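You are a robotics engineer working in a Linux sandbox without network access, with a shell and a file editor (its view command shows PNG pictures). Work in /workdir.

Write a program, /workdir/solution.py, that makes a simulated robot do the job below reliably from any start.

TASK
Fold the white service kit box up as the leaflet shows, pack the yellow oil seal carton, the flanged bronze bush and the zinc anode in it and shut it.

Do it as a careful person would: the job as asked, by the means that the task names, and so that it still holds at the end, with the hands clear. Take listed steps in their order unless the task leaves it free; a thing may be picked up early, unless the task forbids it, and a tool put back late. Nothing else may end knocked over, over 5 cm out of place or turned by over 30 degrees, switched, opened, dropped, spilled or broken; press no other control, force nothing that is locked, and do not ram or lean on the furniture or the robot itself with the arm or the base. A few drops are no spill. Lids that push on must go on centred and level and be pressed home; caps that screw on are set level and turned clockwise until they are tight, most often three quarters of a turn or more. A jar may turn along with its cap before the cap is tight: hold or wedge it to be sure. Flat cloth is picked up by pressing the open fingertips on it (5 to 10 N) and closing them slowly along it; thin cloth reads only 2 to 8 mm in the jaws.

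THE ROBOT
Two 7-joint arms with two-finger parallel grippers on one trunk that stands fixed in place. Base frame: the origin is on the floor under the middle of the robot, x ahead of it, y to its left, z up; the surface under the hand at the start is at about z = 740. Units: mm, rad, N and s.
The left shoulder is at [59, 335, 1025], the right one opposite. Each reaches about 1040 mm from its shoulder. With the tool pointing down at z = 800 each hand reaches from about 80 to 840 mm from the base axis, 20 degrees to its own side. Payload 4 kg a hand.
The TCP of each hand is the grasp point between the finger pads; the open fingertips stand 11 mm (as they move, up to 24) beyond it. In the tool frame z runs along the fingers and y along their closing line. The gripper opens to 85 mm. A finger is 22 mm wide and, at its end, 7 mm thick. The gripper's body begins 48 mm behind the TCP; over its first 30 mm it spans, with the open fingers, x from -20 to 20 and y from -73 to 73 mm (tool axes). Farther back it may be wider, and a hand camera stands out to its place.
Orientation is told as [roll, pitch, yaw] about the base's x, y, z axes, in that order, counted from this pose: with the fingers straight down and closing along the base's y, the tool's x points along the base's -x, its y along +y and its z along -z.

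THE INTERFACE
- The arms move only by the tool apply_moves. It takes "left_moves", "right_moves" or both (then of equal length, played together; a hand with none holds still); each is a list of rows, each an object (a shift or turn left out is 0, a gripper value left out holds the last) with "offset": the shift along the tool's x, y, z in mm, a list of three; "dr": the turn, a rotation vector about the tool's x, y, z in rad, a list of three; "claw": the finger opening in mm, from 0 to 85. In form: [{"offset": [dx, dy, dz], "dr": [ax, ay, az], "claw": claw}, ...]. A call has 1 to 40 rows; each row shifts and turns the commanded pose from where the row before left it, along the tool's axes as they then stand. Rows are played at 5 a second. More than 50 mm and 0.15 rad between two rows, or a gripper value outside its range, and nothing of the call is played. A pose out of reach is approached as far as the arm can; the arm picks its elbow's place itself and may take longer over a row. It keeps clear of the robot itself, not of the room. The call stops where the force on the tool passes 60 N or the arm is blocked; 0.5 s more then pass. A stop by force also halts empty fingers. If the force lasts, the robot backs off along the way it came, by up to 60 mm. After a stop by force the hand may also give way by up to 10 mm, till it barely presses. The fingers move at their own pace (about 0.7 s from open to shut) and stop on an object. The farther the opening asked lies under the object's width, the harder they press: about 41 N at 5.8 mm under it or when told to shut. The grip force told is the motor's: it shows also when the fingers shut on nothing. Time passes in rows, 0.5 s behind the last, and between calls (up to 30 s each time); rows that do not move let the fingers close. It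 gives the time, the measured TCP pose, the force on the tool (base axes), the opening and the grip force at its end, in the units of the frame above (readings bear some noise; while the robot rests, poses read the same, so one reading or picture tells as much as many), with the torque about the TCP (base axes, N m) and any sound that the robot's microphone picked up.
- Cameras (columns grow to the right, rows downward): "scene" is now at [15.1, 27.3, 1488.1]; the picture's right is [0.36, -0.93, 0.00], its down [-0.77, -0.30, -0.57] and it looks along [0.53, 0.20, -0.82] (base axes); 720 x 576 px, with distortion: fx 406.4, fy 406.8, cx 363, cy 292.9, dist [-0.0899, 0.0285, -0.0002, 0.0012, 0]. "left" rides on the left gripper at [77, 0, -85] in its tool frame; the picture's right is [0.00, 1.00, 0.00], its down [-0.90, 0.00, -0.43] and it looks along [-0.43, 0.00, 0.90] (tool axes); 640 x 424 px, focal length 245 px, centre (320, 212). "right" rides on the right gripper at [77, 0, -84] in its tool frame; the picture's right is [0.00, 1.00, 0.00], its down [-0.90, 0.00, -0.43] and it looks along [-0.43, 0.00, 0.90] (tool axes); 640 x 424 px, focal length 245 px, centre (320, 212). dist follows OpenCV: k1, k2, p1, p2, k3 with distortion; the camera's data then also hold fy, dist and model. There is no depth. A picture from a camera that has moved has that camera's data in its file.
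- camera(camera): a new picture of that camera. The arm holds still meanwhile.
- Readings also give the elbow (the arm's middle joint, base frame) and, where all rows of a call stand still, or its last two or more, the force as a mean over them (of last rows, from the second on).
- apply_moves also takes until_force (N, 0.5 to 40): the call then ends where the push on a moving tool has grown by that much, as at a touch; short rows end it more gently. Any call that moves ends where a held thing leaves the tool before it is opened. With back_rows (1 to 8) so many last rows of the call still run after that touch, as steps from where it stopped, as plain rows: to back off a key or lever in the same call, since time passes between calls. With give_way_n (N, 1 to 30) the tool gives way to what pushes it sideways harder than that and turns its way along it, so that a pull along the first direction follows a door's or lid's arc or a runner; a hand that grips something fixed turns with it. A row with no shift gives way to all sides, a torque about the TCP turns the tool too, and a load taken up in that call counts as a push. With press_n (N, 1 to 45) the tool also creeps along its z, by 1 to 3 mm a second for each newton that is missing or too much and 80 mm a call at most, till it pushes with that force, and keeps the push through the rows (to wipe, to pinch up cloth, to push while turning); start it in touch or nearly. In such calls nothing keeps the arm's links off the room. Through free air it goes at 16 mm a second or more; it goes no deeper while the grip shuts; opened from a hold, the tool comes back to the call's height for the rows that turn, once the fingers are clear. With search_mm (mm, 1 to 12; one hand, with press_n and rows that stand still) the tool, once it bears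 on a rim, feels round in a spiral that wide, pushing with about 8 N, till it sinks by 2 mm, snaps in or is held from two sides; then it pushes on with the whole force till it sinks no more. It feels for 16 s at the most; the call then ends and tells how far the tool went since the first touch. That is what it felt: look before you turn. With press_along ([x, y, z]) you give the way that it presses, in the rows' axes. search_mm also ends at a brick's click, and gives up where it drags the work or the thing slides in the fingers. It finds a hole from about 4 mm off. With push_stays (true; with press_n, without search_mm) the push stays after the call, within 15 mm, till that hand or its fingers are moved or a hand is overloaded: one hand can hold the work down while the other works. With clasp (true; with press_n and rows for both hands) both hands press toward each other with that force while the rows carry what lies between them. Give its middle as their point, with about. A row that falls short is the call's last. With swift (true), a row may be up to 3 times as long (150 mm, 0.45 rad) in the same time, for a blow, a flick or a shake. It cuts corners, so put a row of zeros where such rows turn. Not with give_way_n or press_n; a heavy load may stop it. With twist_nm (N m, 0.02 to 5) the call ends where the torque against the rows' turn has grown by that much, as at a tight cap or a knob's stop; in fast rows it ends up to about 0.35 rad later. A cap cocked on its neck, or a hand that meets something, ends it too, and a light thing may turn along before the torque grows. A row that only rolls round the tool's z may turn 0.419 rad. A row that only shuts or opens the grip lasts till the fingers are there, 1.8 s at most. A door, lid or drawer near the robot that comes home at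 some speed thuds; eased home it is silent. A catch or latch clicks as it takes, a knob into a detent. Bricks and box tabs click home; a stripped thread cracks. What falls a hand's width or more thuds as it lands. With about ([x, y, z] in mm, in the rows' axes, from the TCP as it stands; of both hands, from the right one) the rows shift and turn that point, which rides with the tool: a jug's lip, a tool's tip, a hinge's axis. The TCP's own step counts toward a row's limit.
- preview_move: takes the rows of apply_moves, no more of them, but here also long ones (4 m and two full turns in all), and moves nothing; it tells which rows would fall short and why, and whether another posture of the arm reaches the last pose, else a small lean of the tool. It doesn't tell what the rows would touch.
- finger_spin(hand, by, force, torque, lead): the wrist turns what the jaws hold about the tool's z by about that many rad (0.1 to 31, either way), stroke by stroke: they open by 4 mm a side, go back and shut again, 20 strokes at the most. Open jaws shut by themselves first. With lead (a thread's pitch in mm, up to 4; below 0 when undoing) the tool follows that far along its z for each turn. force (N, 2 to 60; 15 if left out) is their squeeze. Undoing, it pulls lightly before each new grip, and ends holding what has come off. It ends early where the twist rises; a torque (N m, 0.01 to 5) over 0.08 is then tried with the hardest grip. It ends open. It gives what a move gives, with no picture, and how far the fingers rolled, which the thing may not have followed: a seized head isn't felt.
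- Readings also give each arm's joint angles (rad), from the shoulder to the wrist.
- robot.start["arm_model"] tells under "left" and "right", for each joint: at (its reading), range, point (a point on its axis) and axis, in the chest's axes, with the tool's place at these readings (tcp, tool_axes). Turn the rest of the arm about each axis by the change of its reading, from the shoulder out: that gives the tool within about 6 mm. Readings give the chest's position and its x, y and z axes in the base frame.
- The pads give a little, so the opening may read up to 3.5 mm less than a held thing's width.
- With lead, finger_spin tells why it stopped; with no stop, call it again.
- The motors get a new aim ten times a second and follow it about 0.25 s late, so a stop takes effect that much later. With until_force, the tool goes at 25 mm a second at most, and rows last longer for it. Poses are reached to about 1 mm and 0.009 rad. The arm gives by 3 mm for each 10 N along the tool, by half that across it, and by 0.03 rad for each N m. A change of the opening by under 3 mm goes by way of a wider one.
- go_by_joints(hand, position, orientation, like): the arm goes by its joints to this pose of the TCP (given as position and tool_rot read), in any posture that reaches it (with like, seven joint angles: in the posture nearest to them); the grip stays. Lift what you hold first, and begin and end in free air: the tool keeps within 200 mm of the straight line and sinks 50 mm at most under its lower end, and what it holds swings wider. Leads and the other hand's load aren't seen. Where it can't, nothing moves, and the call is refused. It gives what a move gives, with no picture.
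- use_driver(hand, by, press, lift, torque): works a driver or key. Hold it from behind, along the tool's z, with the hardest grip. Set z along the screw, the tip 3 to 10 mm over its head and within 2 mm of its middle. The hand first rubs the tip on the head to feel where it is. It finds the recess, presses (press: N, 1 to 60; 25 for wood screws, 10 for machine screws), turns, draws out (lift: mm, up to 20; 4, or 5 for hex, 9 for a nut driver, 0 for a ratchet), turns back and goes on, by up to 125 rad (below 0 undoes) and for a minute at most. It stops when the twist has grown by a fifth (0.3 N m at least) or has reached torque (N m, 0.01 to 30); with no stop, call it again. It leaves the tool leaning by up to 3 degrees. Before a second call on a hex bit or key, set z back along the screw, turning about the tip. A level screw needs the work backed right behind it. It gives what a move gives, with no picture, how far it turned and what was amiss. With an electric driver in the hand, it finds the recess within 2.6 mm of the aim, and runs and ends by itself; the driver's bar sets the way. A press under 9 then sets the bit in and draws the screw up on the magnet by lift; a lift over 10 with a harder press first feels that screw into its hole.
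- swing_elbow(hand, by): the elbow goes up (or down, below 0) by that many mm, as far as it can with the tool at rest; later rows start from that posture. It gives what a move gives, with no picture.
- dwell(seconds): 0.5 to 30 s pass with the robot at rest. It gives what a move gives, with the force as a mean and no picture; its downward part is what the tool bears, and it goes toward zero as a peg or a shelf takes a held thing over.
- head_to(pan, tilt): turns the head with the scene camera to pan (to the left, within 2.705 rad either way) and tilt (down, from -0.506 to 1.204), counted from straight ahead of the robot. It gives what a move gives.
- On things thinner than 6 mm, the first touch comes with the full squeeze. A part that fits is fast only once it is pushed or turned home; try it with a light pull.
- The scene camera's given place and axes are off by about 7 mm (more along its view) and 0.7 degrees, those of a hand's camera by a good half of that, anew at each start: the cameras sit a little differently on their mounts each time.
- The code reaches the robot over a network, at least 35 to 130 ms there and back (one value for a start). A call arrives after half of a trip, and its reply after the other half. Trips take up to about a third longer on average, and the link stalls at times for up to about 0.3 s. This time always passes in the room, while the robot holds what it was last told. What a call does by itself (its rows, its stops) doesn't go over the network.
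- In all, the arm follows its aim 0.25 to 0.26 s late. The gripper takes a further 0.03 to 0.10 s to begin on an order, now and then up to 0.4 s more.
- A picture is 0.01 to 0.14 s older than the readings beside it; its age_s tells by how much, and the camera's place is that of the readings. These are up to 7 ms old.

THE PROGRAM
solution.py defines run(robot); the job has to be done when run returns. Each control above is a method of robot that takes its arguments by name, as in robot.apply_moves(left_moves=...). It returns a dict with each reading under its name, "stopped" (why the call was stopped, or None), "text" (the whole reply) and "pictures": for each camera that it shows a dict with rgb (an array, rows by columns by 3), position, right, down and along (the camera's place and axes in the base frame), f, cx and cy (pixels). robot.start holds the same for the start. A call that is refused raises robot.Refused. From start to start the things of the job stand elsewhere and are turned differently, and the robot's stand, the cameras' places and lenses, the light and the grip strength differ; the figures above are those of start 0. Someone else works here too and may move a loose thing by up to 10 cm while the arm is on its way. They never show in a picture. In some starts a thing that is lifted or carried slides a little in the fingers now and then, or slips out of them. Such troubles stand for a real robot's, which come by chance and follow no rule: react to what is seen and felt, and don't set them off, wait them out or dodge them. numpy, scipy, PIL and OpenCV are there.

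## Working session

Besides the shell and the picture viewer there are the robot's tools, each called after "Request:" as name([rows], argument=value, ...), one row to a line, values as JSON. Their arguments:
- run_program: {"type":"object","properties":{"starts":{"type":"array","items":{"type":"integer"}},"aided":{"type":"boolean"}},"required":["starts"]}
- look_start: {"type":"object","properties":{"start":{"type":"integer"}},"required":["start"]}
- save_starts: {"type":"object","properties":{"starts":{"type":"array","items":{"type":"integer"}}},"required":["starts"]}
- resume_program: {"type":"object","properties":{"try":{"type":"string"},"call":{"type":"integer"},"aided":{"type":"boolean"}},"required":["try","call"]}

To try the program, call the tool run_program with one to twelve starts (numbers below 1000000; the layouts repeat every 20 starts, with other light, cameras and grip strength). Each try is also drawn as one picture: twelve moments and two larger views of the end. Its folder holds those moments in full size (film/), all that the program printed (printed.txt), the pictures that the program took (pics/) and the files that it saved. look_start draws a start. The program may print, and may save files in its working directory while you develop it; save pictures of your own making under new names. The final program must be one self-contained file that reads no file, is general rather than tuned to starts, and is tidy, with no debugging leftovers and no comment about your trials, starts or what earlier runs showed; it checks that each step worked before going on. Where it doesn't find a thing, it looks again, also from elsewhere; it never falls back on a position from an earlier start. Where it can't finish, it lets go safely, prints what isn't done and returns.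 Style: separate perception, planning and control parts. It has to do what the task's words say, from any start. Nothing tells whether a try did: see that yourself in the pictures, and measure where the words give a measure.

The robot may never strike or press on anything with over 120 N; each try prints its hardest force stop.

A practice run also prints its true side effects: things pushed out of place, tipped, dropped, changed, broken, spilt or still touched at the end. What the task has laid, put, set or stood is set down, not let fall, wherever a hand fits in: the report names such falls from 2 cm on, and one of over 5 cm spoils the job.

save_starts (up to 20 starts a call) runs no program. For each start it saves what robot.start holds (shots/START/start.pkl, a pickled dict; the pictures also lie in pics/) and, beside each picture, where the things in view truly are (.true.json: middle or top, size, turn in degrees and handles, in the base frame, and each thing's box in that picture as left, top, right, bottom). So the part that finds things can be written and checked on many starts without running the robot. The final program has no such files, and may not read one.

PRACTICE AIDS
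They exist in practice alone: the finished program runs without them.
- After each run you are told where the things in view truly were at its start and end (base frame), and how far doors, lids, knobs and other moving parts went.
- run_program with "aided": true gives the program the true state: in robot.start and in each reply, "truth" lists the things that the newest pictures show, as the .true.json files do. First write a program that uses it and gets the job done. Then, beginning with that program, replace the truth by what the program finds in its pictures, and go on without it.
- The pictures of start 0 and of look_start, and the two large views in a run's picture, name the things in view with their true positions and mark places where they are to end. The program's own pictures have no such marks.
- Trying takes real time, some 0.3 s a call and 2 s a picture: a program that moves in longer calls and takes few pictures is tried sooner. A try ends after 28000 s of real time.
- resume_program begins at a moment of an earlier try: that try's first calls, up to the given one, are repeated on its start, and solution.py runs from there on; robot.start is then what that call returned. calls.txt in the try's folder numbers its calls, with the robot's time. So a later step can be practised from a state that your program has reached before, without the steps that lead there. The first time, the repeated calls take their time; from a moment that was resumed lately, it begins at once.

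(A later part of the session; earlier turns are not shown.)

```bash
cd /workdir; cat src/b_see.py; cat dev/t1.py
```

```text
# ======================================================================================
# Perception
# ======================================================================================

MOUNT_DOUBT = {"scene": [8.0] * 3 + [0.8] * 3, "left": [4.0] * 3 + [0.5] * 3, "right": [4.0] * 3 + [0.5] * 3}


def sample(image, pixels):
    """Values of an image between its pixels; zero outside."""
    return map_coordinates(image, [pixels[..., 1], pixels[..., 0]], order=1, mode="constant")


def ramp(values, low, high):
    return np.clip((values - low) / (high - low), 0, 1).astype(np.float32)


def disc(radius):
    return cv2.getStructuringElement(cv2.MORPH_ELLIPSE, (2 * radius + 1, 2 * radius + 1))


class View:
    """One picture, its camera and what each pixel's colour says.

    `mount` is the camera's shift and turn from its stated pose, in its own axes; `limbs` are
    spheres (x, y, z, radius) round the parts of the robot that may hide the bench.
    """

    def __init__(self, camera, picture, mount, limbs):
        self.camera, self.mount = camera, mount
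        self.position = np.array(picture["position"], float)
        self.axes = np.array([picture[key] for key in ("right", "down", "along")], float)
        self.focal = vec(picture["f"], picture.get("fy", picture["f"]))
        self.centre = vec(picture["cx"], picture["cy"])
        self.lens = np.array(picture.get("dist", np.zeros(5)), float)
        self.rgb = np.asarray(picture["rgb"], np.float32)
        self.size = self.rgb.shape[:2]
        self._classify(limbs)

    def _classify(self, limbs):
        smooth = cv2.GaussianBlur(self.rgb, (0, 0), 0.8)
        red, green, blue = cv2.split(smooth)
        self.light = smooth.mean(axis=2)
        self.tint = green - 0.65 * red - 0.35 * blue
        greenness = self.tint / (self.light + 8)
        saturation = 1 - smooth.min(axis=2) / (smooth.max(axis=2) + 1)
        bench = ramp(greenness, 0.06, 0.12) * ramp(saturation, 0.6, 0.45)
        self.bench_light = float(np.median(self.light[bench > 0.9])) if (bench > 0.9).any() else 100.0
        black = (self.light < 0.42 * self.bench_light) & (bench < 0.5)
        black = cv2.morphologyEx(black.astype(np.uint8), cv2.MORPH_OPEN, disc(3))
        hidden = cv2.dilate(black, disc(2 if self.camera == "scene" else 7))
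        for centre, radius in zip(limbs[:, :3], limbs[:, 3]):
            depth = self.depth(centre)
            if depth > radius:
                x, y = np.clip(self.project(centre), -4000, 4000).astype(int).tolist()
                cv2.circle(hidden, (x, y), int(self.focal[0] * radius / depth), 1, -1)
        self.open = (1 - hidden).astype(np.float32)
        self.bench = bench
        self.card = (1 - bench) * ramp(saturation, 0.6, 0.45) * ramp(self.light / self.bench_light, 0.3, 0.5) * self.open

    def depth(self, points):
        return (points - self.position) @ self.axes[2]

    @property
    def eye(self):
        return self.position + self.mount[:3] @ self.axes

    def project(self, points, mount=None):
        mount = self.mount if mount is None else mount
        seen = ((points - self.position) @ self.axes.T - mount[:3]) @ turn(mount[3:])
        flat = seen[..., :2] / np.maximum(seen[..., 2:], 15.0)
        k1, k2, p1, p2, k3 = self.lens
        x, y = flat[..., 0], flat[..., 1]
        r2 = np.minimum(x * x + y * y, 2.0)
        scale = 1 + r2 * (k1 + r2 * (k2 + r2 * k3))
        bent = np.stack([x * scale + 2 * p1 * x * y + p2 * (r2 + 2 * x * x),
                         y * scale + 2 * p2 * x * y + p1 * (r2 + 2 * y * y)], axis=-1)
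        return bent * self.focal + self.centre


class Chart:
    """A square grid on a level plane, onto which pictures are mapped."""

    def __init__(self, x, y, reach, cell, z=BENCH_Z):
        self.cell, self.z = cell, z
        self.count = 2 * int(reach / cell) + 1
        self.corner = vec(x, y) - (self.count // 2) * cell
        steps = np.arange(self.count) * cell
        xs, ys = np.meshgrid(steps + self.corner[0], steps + self.corner[1])
        self.points = np.stack([xs, ys, np.full_like(xs, z)], axis=-1)

    def map(self, view, *images):
        pixels = view.project(self.points).astype(np.float32)
        return [cv2.remap(image, pixels, None, cv2.INTER_LINEAR) for image in images]

    def cells(self, points):
        return (points[..., :2] - self.corner) / self.cell


class Rim:
    """Points along the edges of all panels."""

    def __init__(self, spacing=5.0):
        points, tangents, owners = [], [], []
        for index, panel in enumerate(PANELS.values()):
            for start, end in zip(panel.outline, np.roll(panel.outline, -1, axis=0)):
                length = np.linalg.norm(end - start)
                count = int(length / spacing)
                for share in (np.arange(count) + 0.5) / max(count, 1):
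                    points.append(start + share * (end - start))
                    tangents.append((end - start) / length)
                    owners.append(index)
        self.points, self.tangents, self.owners = np.array(points), np.array(tangents), np.array(owners)

    @staticmethod
    def placed(box, points, owners, moves=None):
        moves = list((moves or fold_up(box.shape)).values())
        rotations = np.array([rotation for rotation, _ in moves])[owners]
        shifts = np.array([shift for _, shift in moves])[owners]
        return box.place.world(np.einsum("nij,nj->ni", rotations, points) + shifts)

    def outline(self, view, box):
        """The points on the box's silhouette: flat point, panel, pixel and outward normal."""
        moves = fold_up(box.shape)
        covered = np.zeros(view.size, np.uint8)
        for name in PANELS:
            corners = np.clip(view.project(box.place.world(slab(name, moves))), -4000, 4000)
            cv2.fillConvexPoly(covered, cv2.convexHull(np.round(16 * corners).astype(np.int32)), 1, shift=4)
        top, bottom, ahead = (view.project(self.placed(box, self.points + offset, self.owners, moves))
                              for offset in (HALF * Z, -HALF * Z, HALF * Z + self.tangents))
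        across = (ahead - top) @ np.array([[0, 1.0], [-1, 0]])
        across /= np.linalg.norm(across, axis=1, keepdims=True) + 1e-9
        found = []
        for normals in (across, -across):
            upper = (((top - bottom) * normals).sum(axis=1) > 0)[:, None]
            pixels = np.where(upper, top, bottom)
            keep = (pixels > 4).all(axis=1) & (pixels < np.array(view.size[::-1]) - 5).all(axis=1)
            for gap in (1.7, 4.0):
                keep &= sample(covered, np.round(pixels + gap * normals)) == 0
            points = self.points + np.where(upper, HALF, -HALF) * Z
            found.append((points[keep], self.owners[keep], pixels[keep], normals[keep]))
        return [np.concatenate(column) for column in zip(*found)]


RIM = Rim()


def edge_offsets(view, pixels, normals, reach):
    """How far along each normal the card gives way to the bench; NaN where it does not."""
    steps = np.arange(-reach - 2.5, reach + 2.51, 0.5)
    tangents = normals[:, ::-1] * (1, -1)
    lines = pixels[:, None] + steps[:, None] * normals[:, None]
    tint = np.mean([sample(view.tint, lines + side * tangents[:, None]) for side in (-1.5, 0, 1.5)], axis=0)
    rise = (tint[:, 4:] - tint[:, :-4])[:, 2:-2]
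    fits = (sample(view.card, lines[:, :-10]) > 0.5) & (sample(view.bench * view.open, lines[:, 10:]) > 0.5)
    before, here, after = rise[:, :-2], rise[:, 1:-1], rise[:, 2:]
    peaks = fits & (here >= before) & (here > after) & (here > 0.035 * view.bench_light)
    best = np.argmax(np.where(peaks, here, -1), axis=1)
    pick = np.arange(len(pixels)), best
    bend = np.minimum(before[pick] - 2 * here[pick] + after[pick], -1e-6)
    offsets = steps[5:-5][best] + 0.25 * (before[pick] - after[pick]) / bend
    return np.where(peaks[pick], offsets, np.nan)


def fit_box(views, box, doubts, cameras=(), reaches=(12, 7, 4, 3)):
    """Moves the box until its silhouette lies on the card's edges in all views.

    `doubts` says how far each crease may differ from `box`; the mounts of `cameras` are fitted
    too, and updated. Returns the box and the number of edge points that agree with it.
    """
    creases = list(doubts)
    mounts = {view.camera: view.mount for view in views if view.camera in cameras}
    values = np.concatenate([[box.place.x, box.place.y, box.place.yaw],
                             [box.shape[name] for name in creases], *mounts.values()])
    prior = np.concatenate([values[:3 + len(creases)], np.zeros(6 * len(mounts))])
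    spread = np.concatenate([[30, 30, 10], list(doubts.values()), *(MOUNT_DOUBT[name] for name in mounts)])

    def unpack(numbers):
        shaped = Box(Place(*numbers[:3]), {**box.shape, **dict(zip(creases, numbers[3:]))})
        return shaped, dict(zip(mounts, numbers[3 + len(creases):].reshape(-1, 6)))

    def misses(numbers, matches):
        shaped, shifted = unpack(numbers)
        moves = fold_up(shaped.shape)
        return np.concatenate([
            ((view.project(Rim.placed(shaped, points, owners, moves), shifted.get(view.camera)) - targets) * normals).sum(axis=1)
            for view, points, owners, targets, normals in matches])

    for reach in reaches:
        matches = []
        for view in views:
            points, owners, pixels, normals = RIM.outline(view, unpack(values)[0])
            scale = view.focal[0] / np.linalg.norm(view.position - box.place.world(np.zeros(3)))
            offsets = edge_offsets(view, pixels, normals, np.ceil(reach * min(scale, 1.5)))
            good = ~np.isnan(offsets)
            targets = pixels[good] + offsets[good, None] * normals[good]
            matches.append((view, points[good], owners[good], targets, normals[good]))
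        errors = misses(values, matches)
        slopes = np.array([misses(values + 0.05 * step, matches) - errors for step in np.eye(len(values))]).T / 0.05
        change = np.zeros(len(values))
        for width in np.geomspace(reach, 0.8, 8):
            weights = 1 / (1 + ((errors + slopes @ change) / width) ** 2) ** 2
            normal = (slopes.T * weights) @ slopes + np.diag(spread ** -2.0)
            change = -np.linalg.solve(normal, slopes.T @ (weights * errors) + (values - prior) / spread ** 2)
        values = values + change
        for name, mount in unpack(values)[1].items():
            mounts[name][:] = mount
    return unpack(values)[0], int((np.abs(errors + slopes @ change) < 1.2).sum())


def search_box(view, shape, around, reach, yaws):
    """The place within `reach` of `around` where the box's silhouette best matches the picture."""
    margin = 300
    chart = Chart(around.x, around.y, reach + margin, 4.0)
    stamp = Chart(around.x, around.y, margin, chart.cell)
    card, bench = chart.map(view, view.card, view.bench * view.open)
    moves = fold_up(shape)
    best = (-np.inf, around)
    for yaw in yaws:
        inside = np.zeros((stamp.count, stamp.count), np.uint8)
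        for name in PANELS:
            rays = replace(around, yaw=yaw).world(slab(name, moves)) - view.eye
            shadow = view.eye + rays * (BENCH_Z - view.eye[2]) / rays[:, 2:]
            cv2.fillConvexPoly(inside, cv2.convexHull(np.round(stamp.cells(shadow)).astype(np.int32)), 1)
        border = inside - cv2.erode(inside, disc(3))
        ring = cv2.dilate(inside, disc(3)) - inside
        inside, border, ring = ((mask / mask.sum()).astype(np.float32) for mask in (inside, border, ring))
        score = (cv2.matchTemplate(card, border - 0.5 * ring, cv2.TM_CCORR)
                 + cv2.matchTemplate(bench, ring - border - inside, cv2.TM_CCORR))
        _, top, _, cell = cv2.minMaxLoc(score)
        x, y = chart.corner + (np.array(cell) + stamp.count // 2) * chart.cell
        best = max(best, (top, Place(x, y, wrapped(yaw))), key=lambda entry: entry[0])
    return best


class Bench:
    """The bench's near edge and the free room on it, from a picture with the flat blank in it."""

    def __init__(self, view, place):
        self.chart = Chart(550, 100, 620, 4.0)
        bench, visible = self.chart.map(view, view.bench, view.open)
        free = cv2.morphologyEx((bench > 0.5).astype(np.uint8), cv2.MORPH_OPEN, disc(1))
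        xs, ys = self.chart.points[..., 0], self.chart.points[..., 1]
        rows = (np.abs(ys[:, 0] - 100) < 400) & (free.sum(axis=1) > 20)
        self.edge = float(np.percentile(xs[0][np.argmax(free[rows], axis=1)], 30))
        blank = np.zeros_like(free)
        for panel in PANELS.values():
            cv2.fillConvexPoly(blank, np.round(self.chart.cells(place.world(panel.outline))).astype(np.int32), 1)
        taken = (free == 0) & (cv2.dilate(blank, disc(3)) == 0) & (xs > self.edge + 16)
        taken = cv2.morphologyEx(taken.astype(np.uint8), cv2.MORPH_OPEN, disc(1))
        self.room = cv2.distanceTransform(1 - taken, cv2.DIST_L2, 5) * self.chart.cell

    def clearance(self, points):
        """Distance from each point to the nearest thing on the bench."""
        return sample(self.room, self.chart.cells(points))


import sys,json,pickle,time
exec(open('/workdir/src/a_model.py').read()+open('/workdir/src/b_see.py').read())
np.set_printoptions(precision=1,suppress=True,linewidth=200)
ims=[]
for s in range(20):
    st=pickle.load(open(f'/workdir/shots/{s}/start.pkl','rb'))
    t=json.load(open(f'/workdir/shots/{s}/pics/000_scene.true.json')); t=t['things'] if isinstance(t,dict) else t
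    b=[x for x in t if x['name']=='white service kit box'][0]
    t0=time.time()
    vs=[View(c,st['pictures'][c],np.zeros(6),np.zeros((0,4))) for c in ('scene','left','right')]
    sc,pl=search_box(vs[0],FLAT,Place(480,150,0),300,range(-180,180,4)); t1=time.time()
    box,n=fit_box(vs[:1],Box(pl,FLAT),{})
    B=Bench(vs[0],box.place)
    box2,n2=fit_box(vs,box,{},('scene','left','right'),reaches=(16,10,6,4,3))
    e=lambda p:vec(p.x-b['centre'][0],p.y-b['centre'][1],wrapped(p.yaw-b['yaw']-90))
    print(s,f'{sc:.2f}',e(pl),e(box.place),n,'|',e(box2.place),n2,f'edge {B.edge:.0f} {t1-t0:.1f} {time.time()-t1:.1f}')
    ims.append(np.clip(B.room*3,0,255).astype(np.uint8).T[::-1,::-1][30:280,5:305])
cv2.imwrite('/workdir/pics/o.png',np.vstack([np.hstack(ims[i:i+5]) for i in range(0,20,5)]))
```

```bash
cd /workdir; for f in dev/base1.py dev/steps3.py dev/steps4.py dev/e19.py dev/e21.py; do echo "#### $f"; cat $f; done
```

```text
#### dev/base1.py
import numpy as np, cv2, json, pickle, re
from scipy.spatial.transform import Rotation as Rot
np.set_printoptions(precision=1,suppress=True,linewidth=200)
R0=np.diag([-1.,1.,-1.])
def rpy(r,p,y): return Rot.from_euler('xyz',[r,p,y]).as_matrix()@R0
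def Rx(d): return Rot.from_euler('x',d,degrees=True).as_matrix()
def Ry(d): return Rot.from_euler('y',d,degrees=True).as_matrix()
def Rz(d): return Rot.from_euler('z',d,degrees=True).as_matrix()
def ext(w): return np.sqrt(57.5**2-(37-(85.4-w)/2)**2)-33
PFX='white service kit box'
class Bot:
    def __init__(s,robot):
        s.r=robot; s.last=robot.start; s.cmd={}; s.w={}; s.T={}; s.seen={}; s.mute=False
        s.O=np.zeros(3); s.B=np.eye(3)
        for h in ('left','right'): s.sync(h); s.w[h]=s.last[h+'_gripper_width']
        s.take(robot.start)
    def take(s,r):
        t=r.get('truth')
        if t is None: return
        if isinstance(t,dict): t=t.get('things',[])
        for x in t: s.T[x['name']]=x
        s.now={x['name'].replace(PFX,'').strip():x['now'] for x in t if 'now' in x}
    def frame(s):
        b=s.T[PFX]; s.O=np.array([b['centre'][0],b['centre'][1],740.]); s.B=Rz(b['yaw']+90)
        print('frame',s.O,b['yaw']+90,b['tilt'],b['centre'][2])
    def sync(s,h): s.cmd[h]=s.pose(h)
    def pose(s,h): return np.array(s.last[h+'_position'],float), rpy(*s.last[h+'_tool_rot'])
    def tip(s,h):
        p,R=s.pose(h); return (p+R[:,2]*ext(max(0,s.last[h+'_gripper_width']))-s.O)@s.B
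    def F(s,h): return np.array(s.last[h+'_force'])@s.B
    def P(s,q,Q=np.eye(3),w=0,off=(0,0,0)):
        """tip point q (box frame), Q turn from pointing down, w opening, off: point in the tool frame from the tips' middle"""
        R=s.B@Q@R0
        return (s.O+s.B@np.array(q,float)-R@(np.array([0,0,ext(w)])+np.array(off,float)),R,w)
    def go(s,left=None,right=None,step=40,ang=0.12,tag='',quiet=False,**kw):
        W={h:(w if isinstance(w,list) else [w]) for h,w in (('left',left),('right',right)) if w is not None}
        for again in range(4):
            N=max(len(w) for w in W.values()); rows={h:[] for h in W}; idx=[]
            for k in range(N):
                n=1; seg={}
                for h,w in W.items():
                    q,Q,c=w[min(k,len(w)-1)]; p,R=s.cmd[h]
                    rv=Rot.from_matrix(R.T@Q).as_rotvec(); seg[h]=(q-p,rv,c)
                    n=max(n,int(np.ceil(max(np.linalg.norm(q-p)/step,np.linalg.norm(rv)/ang)-1e-6)))
                idx+=[k]*n
                for h,(d,rv,c) in seg.items():
                    p,R=s.cmd[h]
                    for i in range(n):
                        row={'offset':(R.T@d/n).tolist(),'dr':(rv/n).tolist()}
                        if c is not None: row['claw']=float(c); s.w[h]=c
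                        rows[h].append(row); R=R@Rot.from_rotvec(rv/n).as_matrix()
                    s.cmd[h]=(p+d,R)
            for i in range(0,len(idx),40):
                s.last=s.r.apply_moves(**{h+'_moves':r[i:i+40] for h,r in rows.items()},**kw); s.take(s.last)
                if s.last['stopped']: break
            if not (quiet or s.mute) or s.last['stopped']: s.show(tag,W)
            if s.last['stopped'] or 'press_n' in kw:
                for h in W: s.sync(h)
            if not (s.last['stopped'] and 'left the tool' in s.last['text']): break
            k=idx[min(len(idx)-1,i+int(re.search(r'stopped in row (\d+)',s.last['text']).group(1))-1)]
            W={h:w[min(k,len(w)-1):] for h,w in W.items()}
        for h in W:
            if np.linalg.norm(s.pose(h)[0]-s.cmd[h][0])>3.5 and np.linalg.norm(s.F(h))<2.5: print('   resync',h); s.sync(h)
        return s.last
    def show(s,tag,W=('left','right')):
        o=f"{tag} t={s.last['t']}"
        for h in W: o+=f" | {h[0]} {s.tip(h).round().astype(int)} e{((s.pose(h)[0]-s.cmd[h][0])@s.B).round().astype(int)} F{s.F(h).round().astype(int)} w{s.last[h+'_gripper_width']:.0f}"
        ex=[l for l in s.last['text'].split('\n') if not l.startswith(('left_','right_','t:','chest','head')) and 'joints allow' not in l]
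        print(o,[e[:150] for e in ex] or '')
    def cam(s,*cs):
        for c in cs:
            r=s.r.camera(camera=c); s.take(r)
        return r
    def ang(s,tag=''):
        if s.mute: return
        sh=lambda k:''.join(w[0] for w in k.split()).upper() if ' ' in k else k
        print('   ',tag,' '.join(f"{sh(k)}={v:.0f}" for k,v in sorted(s.now.items()) if abs(v-s.seen.get(k,0))>=1.5), '|',s.T[PFX]['centre'],s.T[PFX]['yaw']+90,s.T[PFX]['tilt'])
        for k,v in s.now.items():
            if abs(v-s.seen.get(k,0))>=1.5: s.seen[k]=v
    def dwell(s,t): s.last=s.r.dwell(seconds=t); s.take(s.last)
#### dev/steps3.py
U=np.array([1.,0,0]); V=np.array([0,1.,0]); Z=np.array([0,0,1.]); I3=np.eye(3)
KL,KZ=1.4,2.3
def give(f): return np.array([f[0]/KL,f[1]/KL,f[2]/KZ])
def cs(a): return np.cos(np.radians(a)),np.sin(np.radians(a))
TIP=np.array([[x,y,z] for x in (-11,11) for y,z in ((-6,0),(6,0),(-11.5,6),(11.5,6))],float)
def support(n,Q): return np.max(-(TIP@Q.T)@n)
SG={'left':1,'right':-1}; OTHER={'left':'right','right':'left'}
def hold(b,h,q,Q,brace=np.zeros(3),N=33):
    q=np.array([q[0],q[1],support(-Z,Q)+2.6])
    b.go(**{h:[b.P(q+Z*10,Q)]},quiet=True)
    c=q-Z*13; b.go(**{h:[b.P(c,Q)]},step=8,tag='hold')
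    for k in range(4):
        d=N*Z+brace-b.F(h)
        if np.linalg.norm(d)<4: break
        c=c-give(d); b.go(**{h:[b.P(c,Q)]},step=8,tag='hold')
def lift_edge(b,h,hinge,o,r,Q,N,T,top=60,da=5,half=6,dbg=False):
    P=b.P; edge=hinge+r*o-1.3*Z
    for attempt in range(3):
        b.go(**{h:[P(edge+o*(half+9)+Z*12,Q)]},quiet=True)
        b.go(**{h:[P(edge+o*(half+6)-Z*1.0,Q),P(edge+o*(half-1-N/KL)-Z*1.0,Q)]},step=6,tag='push')
        extra=1+np.clip((N-b.F(h)@o)/KL,-3,4)
        W=[]
        for a in np.arange(0,top+0.1,da):
            c,s=cs(a); e=c*o+s*Z; n=-s*o+c*Z
            W.append(P(hinge+(r-extra)*e-1.3*n+o*half+give(-N*e+T*min(1,a/15)*n),Q))
        if dbg:
            for w in W[1::2]: b.go(**{h:w},step=6); b.ang()
        b.go(**{h:W[-1:] if dbg else W},step=6,tag='lift'); b.ang(); ok=b.F(h)@e>3
        c,s=cs(top); out=edge+o*(half+12)
        b.go(**{h:[P(hinge+o*(r*c+16)+Z*(r*s+6),Q),P(out+Z*(r*s),Q)]},step=15,quiet=True); b.ang()
        if ok: return True
    return False
def push_pt(hinge,o,r,Q,a,d=13,T=3.4,wide=11.5):
    c,s=cs(a); e=c*o+s*Z; n=-s*o+c*Z
    if a<=90: p=hinge+r*e-1.3*n+wide*o-d*Z
    else:
        p=hinge+(r-d)*e-1.3*n+wide*o
        p=p-n*((p-hinge)@n+1.3+support(-n,Q))
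    p=p+give(T*n); p[2]=max(p[2],2)
    return p
def fold_panel(b,h,hinge,o,r,Q,top,T=3.6,Tend=11,wait=6):
    P=b.P
    lift_edge(b,h,hinge,o,r,Q,max(13,2.8*T),T)
    b.go(**{h:[P(hinge+o*(r+18)+Z*7,Q)]},step=20,quiet=True)
    W=[P(push_pt(hinge,o,r,Q,a,d=np.interp(a,[90,130],[13,8]),T=np.interp(a,[130,top],[T,Tend])),Q) for a in np.linspace(30,top,16)]
    b.go(**{h:W},step=10,quiet=True); b.dwell(wait); b.show('over',[h]); b.ang()
    b.go(**{h:[P(push_pt(hinge,o,r,Q,a,d=8,T=0),Q) for a in (130,110,90,75)]+[P(hinge+o*30+Z*(r+25),Q)]},step=20,quiet=True); b.ang()
def fold_side(b,h): fold_panel(b,h,np.array([0,SG[h]*101.6,1.3]),SG[h]*V,43.1,I3,144)
def ear_pt(s,f,phi,Q,r=36,z=9):
    cp,sp=cs(phi); d=f*U*cp-s*V*sp; m=-f*U*sp-s*V*cp
    p=np.array([f*60.6,s*102.2,z])+r*d-1.3*m
    return p-m*support(-m,Q)+give(1.4*m)
def fold_ear(b,h,f,top=160):
    s=SG[h]; P=b.P; tilt=lambda p:Rx(-s*np.interp(p,[0,50,100],[6,6,0]))
    p0=np.array([f*96,s*134,9.])
    b.go(**{h:[P(p0+Z*58,tilt(0)),P(p0,tilt(0))]},step=30,quiet=True)
    W=[P(ear_pt(s,f,p,tilt(p)),tilt(p)) for p in np.linspace(0,top,16)]
    b.go(**{h:W+[W[-1]]*14},step=12,tag='ear'); b.ang()
    W=[ear_pt(s,f,p,I3) for p in (135,110,85,62)]
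    b.go(**{h:[P(q,I3) for q in W+[W[-1]+Z*58]]},step=30,quiet=True); b.ang()
def nudge(b,h):
    s=SG[h]; o=s*V; hinge=np.array([0,s*101.6,1.3]); Q=I3; P=b.P
    W=[P(push_pt(hinge,o,43.1,Q,a,d=12,T=2),Q) for a in np.linspace(60,95,4)]
    b.go(**{h:[P(o*140+Z*70,Q),P(o*140+Z*30,Q)]},quiet=True)
    b.go(**{h:W},step=8,tag='nudge'); b.ang(); b.go(**{h:[P(o*130+Z*32,Q),P(o*130+Z*70,Q)]},quiet=True); b.ang()
def sides_ears(b):
    P=b.P
    b.go(left=P([0,50,100],Rx(-10)),right=P([0,-160,100]),quiet=True)
    hold(b,'left',[0,50],Rx(-10)); b.cam('scene')
    fold_side(b,'right')
    b.go(left=[P([0,50,30],Rx(-10)),P([0,160,70])],right=[P([0,-135,70]),P([0,-45,70],Rx(10))],quiet=True)
    hold(b,'right',[0,-45],Rx(10))
    fold_side(b,'left')
    fold_ear(b,'left',-1); fold_ear(b,'left',1); nudge(b,'left')
    b.go(left=[P([0,100,70]),P([0,100,70]),P([0,45,70],Rx(-10))],right=[P([0,-45,70],Rx(10)),P([0,-135,70]),P([0,-135,70])],quiet=True)
    hold(b,'left',[0,45],Rx(-10))
    fold_ear(b,'right',1); fold_ear(b,'right',-1); nudge(b,'right')
    b.go(left=[P([0,45,70],Rx(-10)),P([60,120,200])],right=[P([-20,-130,70]),P([60,-120,200])],quiet=True)
    b.cam('scene'); b.ang()
def release(b,h,then=None):
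    p,R=b.pose(h); w=b.w[h]
    b.go(**{h:[(p,R,w),(p+Z*15,R,w)]+(then or [])},step=15,quiet=True)
#### dev/steps4.py
def chain(a,t,i,r):
    p=np.array([-64.1,0,1.3])
    for L,g in ((43.1,a),(7,a+t),(r,a+t+i)):
        c,s=cs(g); p=p+L*(-c*U+s*Z); n=s*U+c*Z
    return p-1.3*n,n
def front(b,turn=True):
    P=b.P; Q=Rz(90); H=Ry(15)@Rx(-12)@Rz(180); v=-20*V; hinge=np.array([-64.1,0,1.3])+v; o=-U
    if turn: b.go(left=[P([60,120,150],Rz(90)),P([50,90,120],Rz(170)),P([35,45,90],H)],right=[P([-60,-100,150],Rz(-90)),P([-120,-60,120],Rz(-180)),P([-175,-20,90],Q)],ang=0.149,tag='turn')
    b.mute=True; hold(b,'left',[-20,30],H,brace=4*V,N=36); b.cam('scene')
    h0=hinge-v; N=12; r=76; e0=h0+r*o-1.3*Z-V*(97+11)
    b.go(right=[P(e0-V*10+Z*40,Q),P(e0-V*8+Z*10,Q)],quiet=True)
    b.go(right=[P(e0-V*6-Z*1,Q),P(e0+V*N/KL-Z*1,Q)],step=6,tag='push')
    extra=np.clip((N+b.F('right')@(V+0.6*Z))/KL,-3,4); W=[]
    for a in np.arange(0,46,5):
        c,s=cs(a); e=c*o+s*Z; n=-s*o+c*Z
        W.append(P(h0+r*e-1.3*n-V*(108-extra)+give(N*V+3.5*min(1,a/15)*n),Q))
    b.go(right=W,step=7,tag='lift'); b.ang()
    b.go(right=[P(h0+r*e-V*122,Q),P(h0+o*112+Z*60-V*122,Q),P(hinge+o*112+Z*35,Q),P(hinge+o*112+Z*2,Q)],step=25,tag='round'); b.ang()
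    release(b,'left',[P([28,35,25],H)]); b.cam('scene'); b.frame(); hold(b,'left',[28,35],H,brace=4*U)
    W=[]
    for a in np.linspace(10,90,13):
        c,s=cs(a); p=push_pt(hinge,o,91,Q,a,d=np.interp(a,[40,80],[14,22]),T=3.2)
        W.append(P(p-give(np.interp(a,[30,65],[7,0])*(c*o+s*Z)),Q))
    b.go(right=W,step=12,tag='up'); b.ang()
    def top(a,t,i,r,F):
        p,n=chain(a,t,i,r); return P(p+v-n*support(-n,Q)+give(F*n),Q)
    b.go(right=[top(90,t,10,np.interp(t,[0,75],[20,30]),7) for t in np.linspace(5,75,8)],step=8,tag='over'); b.ang()
    b.go(right=[top(82,55,7,30,3),top(72,45,5,30,1.5)],step=8,tag='back'); b.ang()
    b.go(right=[top(*k) for k in ((78,55,7,30,3.5),(84,68,10,30,5))],step=8,tag='again'); b.ang()
    b.mute=False
    def pin(a,t,i,F,w=None,out=None,r=30):
        p,n=chain(a,t,i,r); g=90-(a+t+i-90)
        if g>0: p=p+Z*np.tan(np.radians(g))*6
        if w is None: w=p[0]-out
        return P(p+v-U*w/2+give(F*n)*[0,0,1],Q,w)
    b.go(right=[pin(84,68,10,5,w=w) for w in (6,12,18,24,30,36,42,48,48)],step=8,tag='open'); b.ang(); b.cam('right'); b.ang()
    b.go(right=[pin(85,80,12,6,w=52,r=32),pin(85,90,12,7,w=54,r=35),pin(87,95,17,7,out=-72,r=36)],step=8,tag='flat'); b.ang()
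    for i,F in ((28,8),(40,8),(52,7),(62,5)):
        b.go(right=[pin(89,96,i,F,out=-66,r=37)]*2,step=8,tag=f'i{i}'); b.ang()
    b.go(right=[P(v+[-60.6,0,11],Q,3)]*5,step=8,tag='pinch'); b.ang(); print(b.last['right_grasp_force'])
    for z in (5,0):
        b.go(right=[P(v+[-60.6,0,z],Q,6)],step=8,tag='seat'); b.ang()
        if b.tip('right')[2]<6: break
    b.cam('right'); p,R=b.pose('right')
    b.go(right=[(p+Z*3,R,6)]+[(p+Z*3,R,30)]*3+[P(v+[-60.6,0,70],Q,30)],tag='off'); b.ang(); b.cam('right'); b.ang()
#### dev/e19.py
def run(robot):
    b=Bot(robot); b.cam('scene'); b.frame(); b.ang()
    p,R=b.pose('right'); c=b.O+b.B@np.array([-64.1,0,1.3]); ax=b.B@V
    for th in (-4,-8,0,3,-4,-8,0,3,-4,-8,0):
        T=Rot.from_rotvec(np.radians(th)*ax).as_matrix()
        b.go(right=[(c+T@(p-c),T@R,0)]*2,ang=0.04,tag=f'th{th}'); b.ang()
    b.cam('right')
#### dev/e21.py
def run(robot):
    b=Bot(robot); b.cam('scene'); b.frame(); b.ang(); b.show('s')
    P=b.P; Q=Rz(90); v=-20*V
    b.go(right=[P(v+[-60,0,60],Q,0)]*5,tag='shut')
    for z in (46,42,38,34,30,26):
        b.go(right=[P(v+[-60,0,z],Q,0)]*2,step=8,tag=f'z{z}'); b.ang()
    b.go(right=[P(v+[-60,0,70],Q,0)],step=15,tag='off'); b.ang(); b.cam('right'); b.ang(); b.cam('scene'); b.ang()
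```

```bash
cd /workdir; for f in dev/steps5.py dev/e23.py dev/steps6.py dev/e29.py dev/v.py dev/p.sh dev/geo.py dev/e16.py dev/e17.py dev/e18.py dev/e20.py dev/e22.py dev/e24.py dev/e25.py dev/e26.py dev/e27.py dev/e28.py; do echo "#### $f"; cat $f; done; ls runs | tail -5; ls runs/* | tail -20
```

```text
#### dev/steps5.py
def fold2(b,h,hinge,o,r,Q,top,T=3.6,Tend=11,wait=6,half=6,wide=11.5,shift=np.zeros(3),N=None):
    P=b.P
    lift_edge(b,h,hinge,o,r,Q,N or max(13,2.8*T),T,half=half); hinge=hinge+shift
    b.go(**{h:[P(hinge+o*(r+18)+Z*7,Q)]},step=20,quiet=True)
    W=[P(push_pt(hinge,o,r,Q,a,d=np.interp(a,[90,130],[11,6]),T=np.interp(a,[130,top],[T,Tend]),wide=wide),Q) for a in np.linspace(30,top,18)]
    b.go(**{h:W},step=10,quiet=True); b.ang(); b.dwell(wait); b.show('over',[h]); b.ang()
    b.go(**{h:[P(push_pt(hinge,o,r,Q,a,d=6,T=0,wide=wide),Q) for a in (150,130,110,90,75) if a<top]+[P(hinge+o*30+Z*(r+25),Q)]},step=20,quiet=True); b.ang()
def flap(b,top=172):
    P=b.P; H=Rx(25)@Rz(90)
    b.go(left=[P([27,35,80],Rz(180)),P([150,130,110],Rz(90)),P([285,60,70])],right=[P([-60,-20,90],Rz(90)),P([60,-50,100],H),P([160,-20,60],H)],ang=0.149,tag='turn')
    hold(b,'right',[165,-20],H,brace=6*U,N=36); b.cam('scene'); b.ang()
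    fold2(b,'left',np.array([224.8,10,1.3]),U,35.2,I3,top,T=7,Tend=16,half=11,wide=11,shift=30*V,N=19)
    b.cam('scene'); b.ang()
def wings(b,top=148):
    P=b.P; u=177
    b.cam('scene'); b.frame()
    b.go(left=P([u,145,70]),quiet=True)
    fold2(b,'left',np.array([u,97,1.3]),V,34.5,I3,top,T=4.2,Tend=11)
    release(b,'right',[P([u-10,-40,70],Rx(15)@Rz(90))])
    b.go(left=[P([u,125,70]),P([u,125,70]),P([u,125,70]),P([u-5,45,70],Rx(-10))],right=[P([u-40,-120,90],Rz(180)),P([u-40,-140,90],Rz(-90)),P([u-20,-140,90],Rz(-10)),P([u,-145,70])],ang=0.149,tag='swap')
    hold(b,'left',[u-5,45],Rx(-10)); b.cam('scene'); b.frame()
    fold2(b,'right',np.array([u,-97,1.3]),-V,34.5,I3,top,T=4.2,Tend=11)
    release(b,'left',[P([u-5,45,70],Rx(-10))]); b.cam('scene'); b.ang()
def lid_pt(bw,l,s,d):
    """point s along the lid, d toward its inner side; returns point, inner normal"""
    c,sn=cs(bw); p=np.array([64.1,0,1.3])+43*(c*U+sn*Z)
    c,sn=cs(bw+l); n=-sn*U+c*Z
    return p+s*(c*U+sn*Z)+d*n,n
def raise_lid(b):
    P=b.P; H=Rx(15)
    b.go(left=[P([200,97,80],Ry(25),30)],right=[P([60,-40,90],H),P([-10,-40,60],H)],tag='go')
    hold(b,'right',[-10,-40],H,N=25); b.cam('scene'); b.frame()
    def g(a,w,d=11,back=0):
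        p,n=lid_pt(a,0,74,d); Q=Ry(25-a); return P(p+97*V+Q@Z*back,Q,w)
    b.go(left=[g(0,24,back=45),g(0,24)],step=25,quiet=True); b.go(left=[g(0,0)],tag='pinch'); b.ang()
    for a0 in (0,30,60):
        b.go(left=[g(a,0) for a in np.linspace(a0,a0+30,6)[1:]],step=15,tag='raise'); b.ang()
    b.dwell(4); b.cam('scene'); b.ang()
    b.go(left=[g(a,0) for a in np.linspace(90,56,6)[1:]],step=15,tag='lower'); b.ang()
    b.go(left=[g(56,24)]*3+[g(56,24,back=50),P([60,130,200])],step=25,tag='off'); b.ang()
    release(b,'right',[P([-20,-40,80],H)]); b.cam('scene'); b.ang()
def shut(b,rest=52):
    P=b.P; Q=I3; b.frame(); H=Ry(-15)@Rx(15)
    e=lid_pt(rest,0,117.7,-1.3)[0]+30*V+28*U
    b.go(left=[P(e+Z*60,Q,0),P(e-Z*20)],right=[P([-61,-60,70],H)],tag='go')
    c=np.array([-61,-60,46+support(-Z,H)])-Z*20
    b.go(right=[P(c+Z*20,H),P(c,H)],step=8,tag='ridge')
    def up(a):
        p,n=lid_pt(a,0,117.7,-1.3); c,sn=cs(a); return P(p+30*V+11*U-17*Z+give(1.5*n)-np.interp(a,[30,60],[3,0])*(c*U+sn*Z),Q)
    b.go(left=[up(a) for a in np.linspace(rest,90,10)],step=15,tag='up'); b.cam('scene'); b.ang()
    def ov(l,F=2):
        p,n=lid_pt(90,l,102,-1.3); return P(p+30*V-n*support(-n,Q)+give(F*n),Q)
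    for l0,l1 in ((0,35),(35,50),(50,62)):
        b.go(left=[ov(l) for l in np.linspace(l0,l1,5)[1:]],step=12,tag='over'); b.cam('scene'); b.ang()
    release(b,'right',[P([-100,-120,90],H)])
    for l0,l1 in ((62,70),(70,78),(78,90)):
        b.go(left=[ov(l) for l in np.linspace(l0,l1,4)[1:]],step=12,tag='over'); b.cam('scene'); b.ang()
    b.go(left=[ov(90,12)],step=8,tag='home'); b.ang(); b.dwell(5); b.ang()
    b.go(left=[ov(l,0) for l in (90,85,80,75,70,60)],step=8,tag='off'); b.ang(); b.cam('scene'); b.ang()
#### dev/e23.py
def run(robot):
    b=Bot(robot); b.cam('scene'); b.frame(); b.ang()
    P=b.P; H=Rx(25)@Rz(-90); H=Rx(20); h='left'; Q=I3; o=U; r=35.2
    b.go(left=[P([280,40,70])],right=[P([165,-60,70]),P([165,-25,60],H)],tag='turn')
    hold(b,'right',[165,-25],H,brace=5*U,N=38); b.cam('scene'); b.frame(); b.ang()
    hinge=np.array([224.8,35,1.3])
    b.go(left=P(hinge+o*(r+20)+Z*2,Q),step=20,tag='low')
    W=[]
    for a in np.linspace(18,60,7):
        c,s=cs(a); e=c*o+s*Z; n=-s*o+c*Z
        W.append(P(push_pt(hinge,o,r,Q,a,d=10,T=7*min(1,(a-18)/14),wide=11)-give(np.interp(a,[25,60],[8,0])*e),Q))
    b.go(left=W,step=8,tag='lift'); b.ang()
    for a0,a1 in ((60,100),(100,140),(140,172)):
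        b.go(left=[P(push_pt(hinge,o,r,Q,a,d=np.interp(a,[90,130],[11,6]),T=np.interp(a,[130,172],[7,14]),wide=11),Q) for a in np.linspace(a0,a1,6)],step=10,tag='fold'); b.ang()
    b.dwell(6); b.show('over',[h]); b.ang()
    b.go(left=[P(push_pt(hinge,o,r,Q,a,d=6,T=0,wide=11),Q) for a in (150,130,110,90,75)]+[P(hinge+o*30+Z*(r+25),Q)],step=20,quiet=True); b.ang()
    release(b,'right',[P([150,-45,70],H)]); b.cam('scene'); b.ang()
#### dev/steps6.py
def chain2(bw,l,fl,r):
    """point r along the flap (outer face) and its inner normal"""
    C,_=lid_pt(bw,l,117.7,0); c,s=cs(bw+l+fl); n=-s*U+c*Z
    return C+r*(c*U+s*Z)-1.3*n,n
def lid_up(b,fl=55):
    P=b.P; H=Ry(-15)@Rx(20); Q=I3; v=25*V
    b.go(left=[P([270,25,70]),P([265,25,14])],right=[P([60,-40,90],H),P([-25,-25,60],H)],tag='go')
    hold(b,'right',[-25,-25],H,N=25); b.cam('scene'); b.frame(); b.ang()
    W=[]
    for a in np.linspace(0,90,16):
        tip,_=chain2(a,0,fl+np.interp(a,[0,6,40],[15,25,10]),35.2); C,n=lid_pt(a,0,117.7,-1.3)
        W.append(P(np.array([max(tip[0],C[0])+11,0,C[2]+np.interp(a,[0,20,40],[12,-5,-17])])+v+give(np.interp(a,[0,40],[2.5,0.5])*-U+1.5*n),Q))
    for k in range(0,16,4): b.go(left=W[k:k+4],step=15,tag='up'); b.cam('scene'); b.ang()
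    def ov(l,F=2):
        p,n=lid_pt(90,l,102,-1.3); return P(p+v-n*support(-n,Q)+give(F*n),Q)
    b.go(left=[ov(l) for l in (0,10,20,28)],step=15,tag='over'); b.dwell(3); b.cam('scene'); b.ang()
    b.go(left=[ov(10,0),P([110,25,145]),P([170,25,130]),P([170,25,230])],tag='off')
    release(b,'right',[P([-30,-40,80],H)]); b.cam('scene'); b.ang()
def shut2(b):
    P=b.P; Q=Rz(90); b.frame(); H=Ry(-15)@Rx(20); bw,l=b.seen["back wall"],b.seen.get("lid",0); v=15*V
    def f1(bw,l,m,w,tilt=0,F=1.5):
        p,n=lid_pt(bw,l,117.7-m,-1.3); T=Ry(-tilt); c,s=cs(bw+l)
        if c>0: p=p+U*m*c
        return P(p+v-T@U*w/2+give(F*n),T@Q,w)
    e=f1(bw,l,28,70); e0=(e[0]+b.B@U*18,e[1],70)
    b.go(left=[(e0[0]+Z*90,e0[1],70),e0],right=[P([-61,-70,70],H)],ang=0.149,tag='go')
    c=np.array([-61,-70,46+support(-Z,H)])-Z*20
    b.go(right=[P(c+Z*20,H),P(c,H)],step=8,tag='ridge')
    b.go(left=[f1(a,l,np.interp(a,[bw,90],[28,15]),70) for a in np.linspace(bw,90,6)],step=15,tag='up'); b.cam('scene'); b.ang()
    b.go(left=[f1(90,a,15,70) for a in np.linspace(l,35,5)],step=15,tag='over'); b.cam('scene'); b.ang()
    H=Ry(15)@Rx(20)@Rz(180)
    release(b,'right',[P([-70,-170,110],Rx(20)),P([0,-190,110],Rx(20)@Rz(-90)),P([90,-150,110],H)])
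    b.go(left=[f1(90,a,15,70) for a in np.linspace(35,65,5)],step=15,tag='over'); b.cam('scene'); b.ang()
    b.go(right=[P([100,10,70],H),P([95,10,22],H)],quiet=True)
    b.cam('scene'); b.frame()
    b.go(right=P(np.array([65.4+support(-U,H),10,22]),H),step=8,tag='block'); b.ang()
    b.go(left=[f1(90,65,15,46)]*3,tag='narrow'); b.cam('scene'); b.ang()
    for m,t,F in ((24,3,1),(32,6,3),(40,9,5),(46,10,7)):
        e=f1(90,66,m,46,t); b.go(left=(e[0]+b.B@give(F*U),e[1],46),right=P(np.array([65.4+support(-U,H),10,22])-give(F*U),H),step=8,tag=f'm{m}'); b.cam('scene'); b.ang()
    for l,m in ((70,45),(74,44),(78,43)):
        e=f1(90,l,m,46,10); b.go(left=(e[0]+b.B@give(7*U),e[1],46),step=8,tag=f'l{l}'); b.cam('scene'); b.ang()
    b.go(left=f1(90,79,25,46,0),right=P(np.array([65.4+support(-U,H),10,22]),H),step=8,tag='free'); b.cam('scene'); b.ang()
    p,R=b.pose('left'); b.go(left=[(p+Z*40,R,46),P([-35,10,110],Q,0),P([-35,10,110],Q,0)],tag='off'); b.cam('scene'); b.ang()
def lid_up2(b,top=80):
    P=b.P; H=Ry(-15)@Rx(20); v=20*V
    def g(a,w,back=0,pull=2):
        C,_=lid_pt(a,0,117.7+pull,0); T=Ry(-np.interp(a,[0,15,80],[0,0,35])); return P(C+v+T@Z*(13+back),T@Rz(90),w)
    b.go(left=[P([240,60,90],Rz(45),45),P([232,20,60],Rz(90),45)],right=[P([60,-40,90],H),P([-20,-25,60],H)],tag='go')
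    hold(b,'right',[-20,-25],H,N=25); b.cam('scene'); b.frame(); b.ang()
    b.go(left=[g(0,45,47,7),g(0,45,0,7),g(0,30,0,3),g(0,15,0,0),g(0,0,0,0)],step=25,quiet=True); b.go(left=g(0,0,0,0),tag='pinch'); b.ang()
    for a0,a1 in ((0,25),(25,50),(50,top)):
        b.go(left=[g(a,0) for a in np.linspace(a0,a1,5)[1:]],step=18,tag='raise'); b.cam('scene'); b.ang()
    b.dwell(4)
    b.go(left=[g(a,0,0,0) for a in np.linspace(top,45,5)[1:]],step=18,tag='lower'); b.ang()
    b.go(left=[g(45,45,0,0)]*3+[g(45,45,50,0)],step=25,tag='off'); b.ang()
    release(b,'right',[P([-30,-40,80],H)]); b.cam('scene'); b.ang()

def pack(b):
    P=b.P; b.go(left=P([150,130,220],Rz(90),70),right=P([0,-250,150],Rz(-45),75),ang=0.149,quiet=True); b.cam('scene'); b.frame()
    for name,w,h,vv in (('yellow oil seal carton',54,18,59),('flanged bronze bush',40,22,3),('zinc anode',30,18,-57)):
        t=b.T[name]; c=(np.array(t['centre'])-b.O)@b.B; yaw=(t['yaw']-np.degrees(np.arctan2(b.B[1,0],b.B[0,0]))+180)%180-180
        Q=Rz(yaw); g=np.array([c[0],c[1],8.]); wo=w+18
        b.go(right=[P(g+Z*70,Q,wo),P(g,Q,wo)],quiet=True); f0=b.F('right')
        b.go(right=P(g-Z*(ext(w)-ext(w)),Q,w-0.01)[:2]+(0,),tag='grip'); ww=b.last['right_gripper_width']
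        pz=lambda q,Q:P(q,Q,w)[:2]+(0,)
        b.go(right=[pz(g+Z*55,Q),pz(np.array([2,vv,63.]),Rz(-90))]+[pz(np.array([2,vv,63.]),Rz(-90))]*3,ang=0.149,tag='carry'); print(b.last['right_force'])
        b.go(right=pz(np.array([2,vv,13.]),Rz(-90)),quiet=True)
        b.go(right=pz(np.array([2,vv,2.]),Rz(-90)),step=3,until_force=4,tag='down')
        p,R=b.pose('right'); b.go(right=[(p,R,w+8)]*2+[(p+Z*70,R,w+8)],tag='off')
    b.cam('scene'); b.ang()
#### dev/e29.py
def run(robot):
    b=Bot(robot); b.cam('scene'); b.frame(); b.ang(); P=b.P; Q=Rz(90)
    b.go(right=[P([110,10,25],Ry(15)@Rx(20)@Rz(180)),P([110,-60,100],Ry(15)@Rx(20)@Rz(180)),P([110,-160,120],Ry(15)@Rx(20)@Rz(180))],left=P([-38,0,75],Q),quiet=True)
    for z in (60,54,50,47,44,41,38,34):
        b.go(left=[P([-38,0,z],Q)]*3,step=5,tag=f'z{z}'); b.ang()
    b.dwell(5); b.go(left=P([-38,0,80],Q),step=10,tag='off'); b.cam('scene'); b.ang()
    b.go(left=P([0,200,150],Q)); b.dwell(20); b.cam('scene'); b.ang()
#### dev/v.py
#!/usr/bin/env python3
"""v.py RUN name[:x0,y0,x1,y1[:scale]] ... -> pics/o.png"""
import sys,glob,cv2,numpy as np
a=sys.argv[1:]
runs=sorted(glob.glob('/workdir/runs/*')); run=runs[-1] if a[0]=='-' else [r for r in runs if r.split('/')[-1].startswith(a[0])][0]
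ims=[]; cols=3
for n in a[1:]:
    if n.startswith('c='): cols=int(n[2:]); continue
    p=n.split(':'); fs=sorted(glob.glob(f'{run}/pics/{p[0]}*.png')+glob.glob(f'{run}/{p[0]}*.png'))
    for f in fs:
        im=cv2.imread(f)
        if 'scene' not in f and '/pics/' in f: im=im[::-1,::-1]
        if len(p)>1 and p[1]: x0,y0,x1,y1=map(int,p[1].split(',')); im=im[y0:y1,x0:x1]
        if len(p)>2: im=cv2.resize(im,None,fx=float(p[2]),fy=float(p[2]),interpolation=cv2.INTER_CUBIC if float(p[2])>1 else cv2.INTER_AREA)
        im=im.copy(); cv2.putText(im,f.split('/')[-1][:-4],(3,14),0,0.5,(0,255,255),1); ims.append(im)
H=max(i.shape[0] for i in ims); W=max(i.shape[1] for i in ims); cols=min(cols,len(ims))
out=np.zeros((H*((len(ims)+cols-1)//cols),W*cols,3),np.uint8)
for k,i in enumerate(ims): out[k//cols*H:k//cols*H+i.shape[0],k%cols*W:k%cols*W+i.shape[1]]=i
cv2.imwrite('/workdir/pics/o.png',out); print(run,out.shape)
#### dev/p.sh
#!/bin/bash
cat $(ls -d /workdir/runs/* | tail -1)/printed.txt | sed 's/right /R/g; s/left /L/g; s/back /b/g; s/front /f/g'
#### dev/geo.py
import numpy as np, cv2, json, pickle
def load_pic(base):
    d=json.load(open(base+'.json')); d={k:(np.array(v) if isinstance(v,list) else v) for k,v in d.items()}
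    d['rgb']=cv2.imread(base+'.png')[:,:,::-1].copy(); return d
def KD(p):
    K=np.array([[p['f'],0,p['cx']],[0,p.get('fy',p['f']),p['cy']],[0,0,1.]]); D=np.array(p.get('dist',np.zeros(5)),float); return K,D
def Rc(p): return np.array([p['right'],p['down'],p['along']],float)
def proj(p,X):
    X=np.asarray(X,float).reshape(-1,3); c=(X-p['position'])@Rc(p).T
    K,D=KD(p); x=c[:,0]/c[:,2]; y=c[:,1]/c[:,2]; r2=x*x+y*y
    k=1+D[0]*r2+D[1]*r2*r2+D[4]*r2**3
    xd=x*k+2*D[2]*x*y+D[3]*(r2+2*x*x); yd=y*k+D[2]*(r2+2*y*y)+2*D[3]*x*y
    return np.stack([K[0,0]*xd+K[0,2],K[1,1]*yd+K[1,2]],1)
def back(p,uv,z):
    K,D=KD(p); n=cv2.undistortPoints(np.asarray(uv,float).reshape(-1,1,2),K,D).reshape(-1,2)
    d=np.c_[n,np.ones(len(n))]@Rc(p); return p['position']+d*((z-p['position'][2])/d[:,2])[:,None]
def ortho(p,O,ex,ey,W,H,res):
    u,v=np.meshgrid((np.arange(W)-W/2)*res,(np.arange(H)-H/2)*res)
    X=np.array(O,float)+u[...,None]*np.array(ex,float)+v[...,None]*np.array(ey,float)
    m=proj(p,X).reshape(H,W,2).astype(np.float32)
    return cv2.remap(p['rgb'],m[...,0],m[...,1],cv2.INTER_CUBIC)
#### dev/e16.py
def run(robot):
    b=Bot(robot); b.cam('scene'); b.frame(); P=b.P
    H=Rx(-20); hinge=np.array([-64.1,0,1.3]); o=-U
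    b.go(left=[P([20,50,90],H)],right=[P([-175,0,90],Rz(-90))],quiet=True)
    hold(b,'left',[20,50],H)
    for Q,half in ((Rz(-90),6),(np.eye(3),11)):
        b.go(right=[P(o*180+Z*40,Q),P(o*(162+half)+Z*12,Q)],quiet=True)
        b.go(right=[P(o*(162+half)+Z*-1.5,Q)]*2,step=7,tag='down')
        W=edge_path(b,hinge,o,92,Q,half,30,T=2.8,da=3)
        b.go(right=W[:2],step=6,tag='push')
        for k in range(2,8):
            b.go(right=W[k:k+1],step=6,tag=f'a{3*(k-1)}'); b.ang()
        b.go(right=[P(o*175+Z*45,Q)],quiet=True); b.ang()
#### dev/e17.py
def run(robot):
    b=Bot(robot); b.cam('scene'); b.frame(); sides_ears(b); b.frame(); front(b)
#### dev/e18.py
def run(robot):
    b=Bot(robot); b.cam('scene'); b.frame(); front(b,False)
#### dev/e20.py
def run(robot):
    b=Bot(robot); b.cam('scene'); b.frame(); b.ang(); b.show('s')
    p,R=b.pose('right')
    for d in (3,6,9,12,15,18):
        b.go(right=[(p-Z*d,R,0)]*2,tag=f'd{d}'); b.ang()
        if b.tip('right')[2]<5: break
    b.go(right=[(p,R,0)]*2,tag='up'); b.ang()
    b.go(right=[(p,R,30)]*4+[(p+Z*55,R,30)],tag='off'); b.ang(); b.cam('right'); b.ang(); b.cam('scene'); b.ang()
#### dev/e22.py
def run(robot):
    b=Bot(robot); b.cam('scene'); b.frame(); b.ang(); flap(b); wings(b)
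#### dev/e24.py
def run(robot):
    b=Bot(robot); b.cam('scene'); b.frame(); b.ang(); raise_lid(b); shut(b,b.seen['back wall'])
#### dev/e25.py
def run(robot):
    b=Bot(robot); b.cam('scene'); b.frame(); b.ang(); shut(b,b.seen['back wall'])
#### dev/e26.py
def run(robot):
    b=Bot(robot); b.cam('scene'); b.frame(); b.ang(); P=b.P
    b.go(left=[P([250,35,26]),P([265,35,26]),P([265,35,70])],step=15); release(b,'right',[P([150,-45,70],Rx(20))]); b.cam('scene'); b.ang()
    lid_up(b,b.seen['LF'] if 'LF' in b.seen else b.seen['lid flap']); shut2(b)
#### dev/e27.py
def run(robot):
    b=Bot(robot); b.cam('scene'); b.frame(); b.ang(); lid_up2(b); shut2(b)
#### dev/e28.py
def run(robot):
    b=Bot(robot); b.cam('scene'); b.frame(); b.ang(); pack(b); shut2(b)
036_start8
037_start8
038_start8
039_start8
040_start8
printed.txt
solution.py

runs/038_start8:
calls.txt
film.png
printed.txt
solution.py

runs/039_start8:
calls.txt
film.png
printed.txt
solution.py

runs/040_start8:
calls.txt
film.png
printed.txt
solution.py
```

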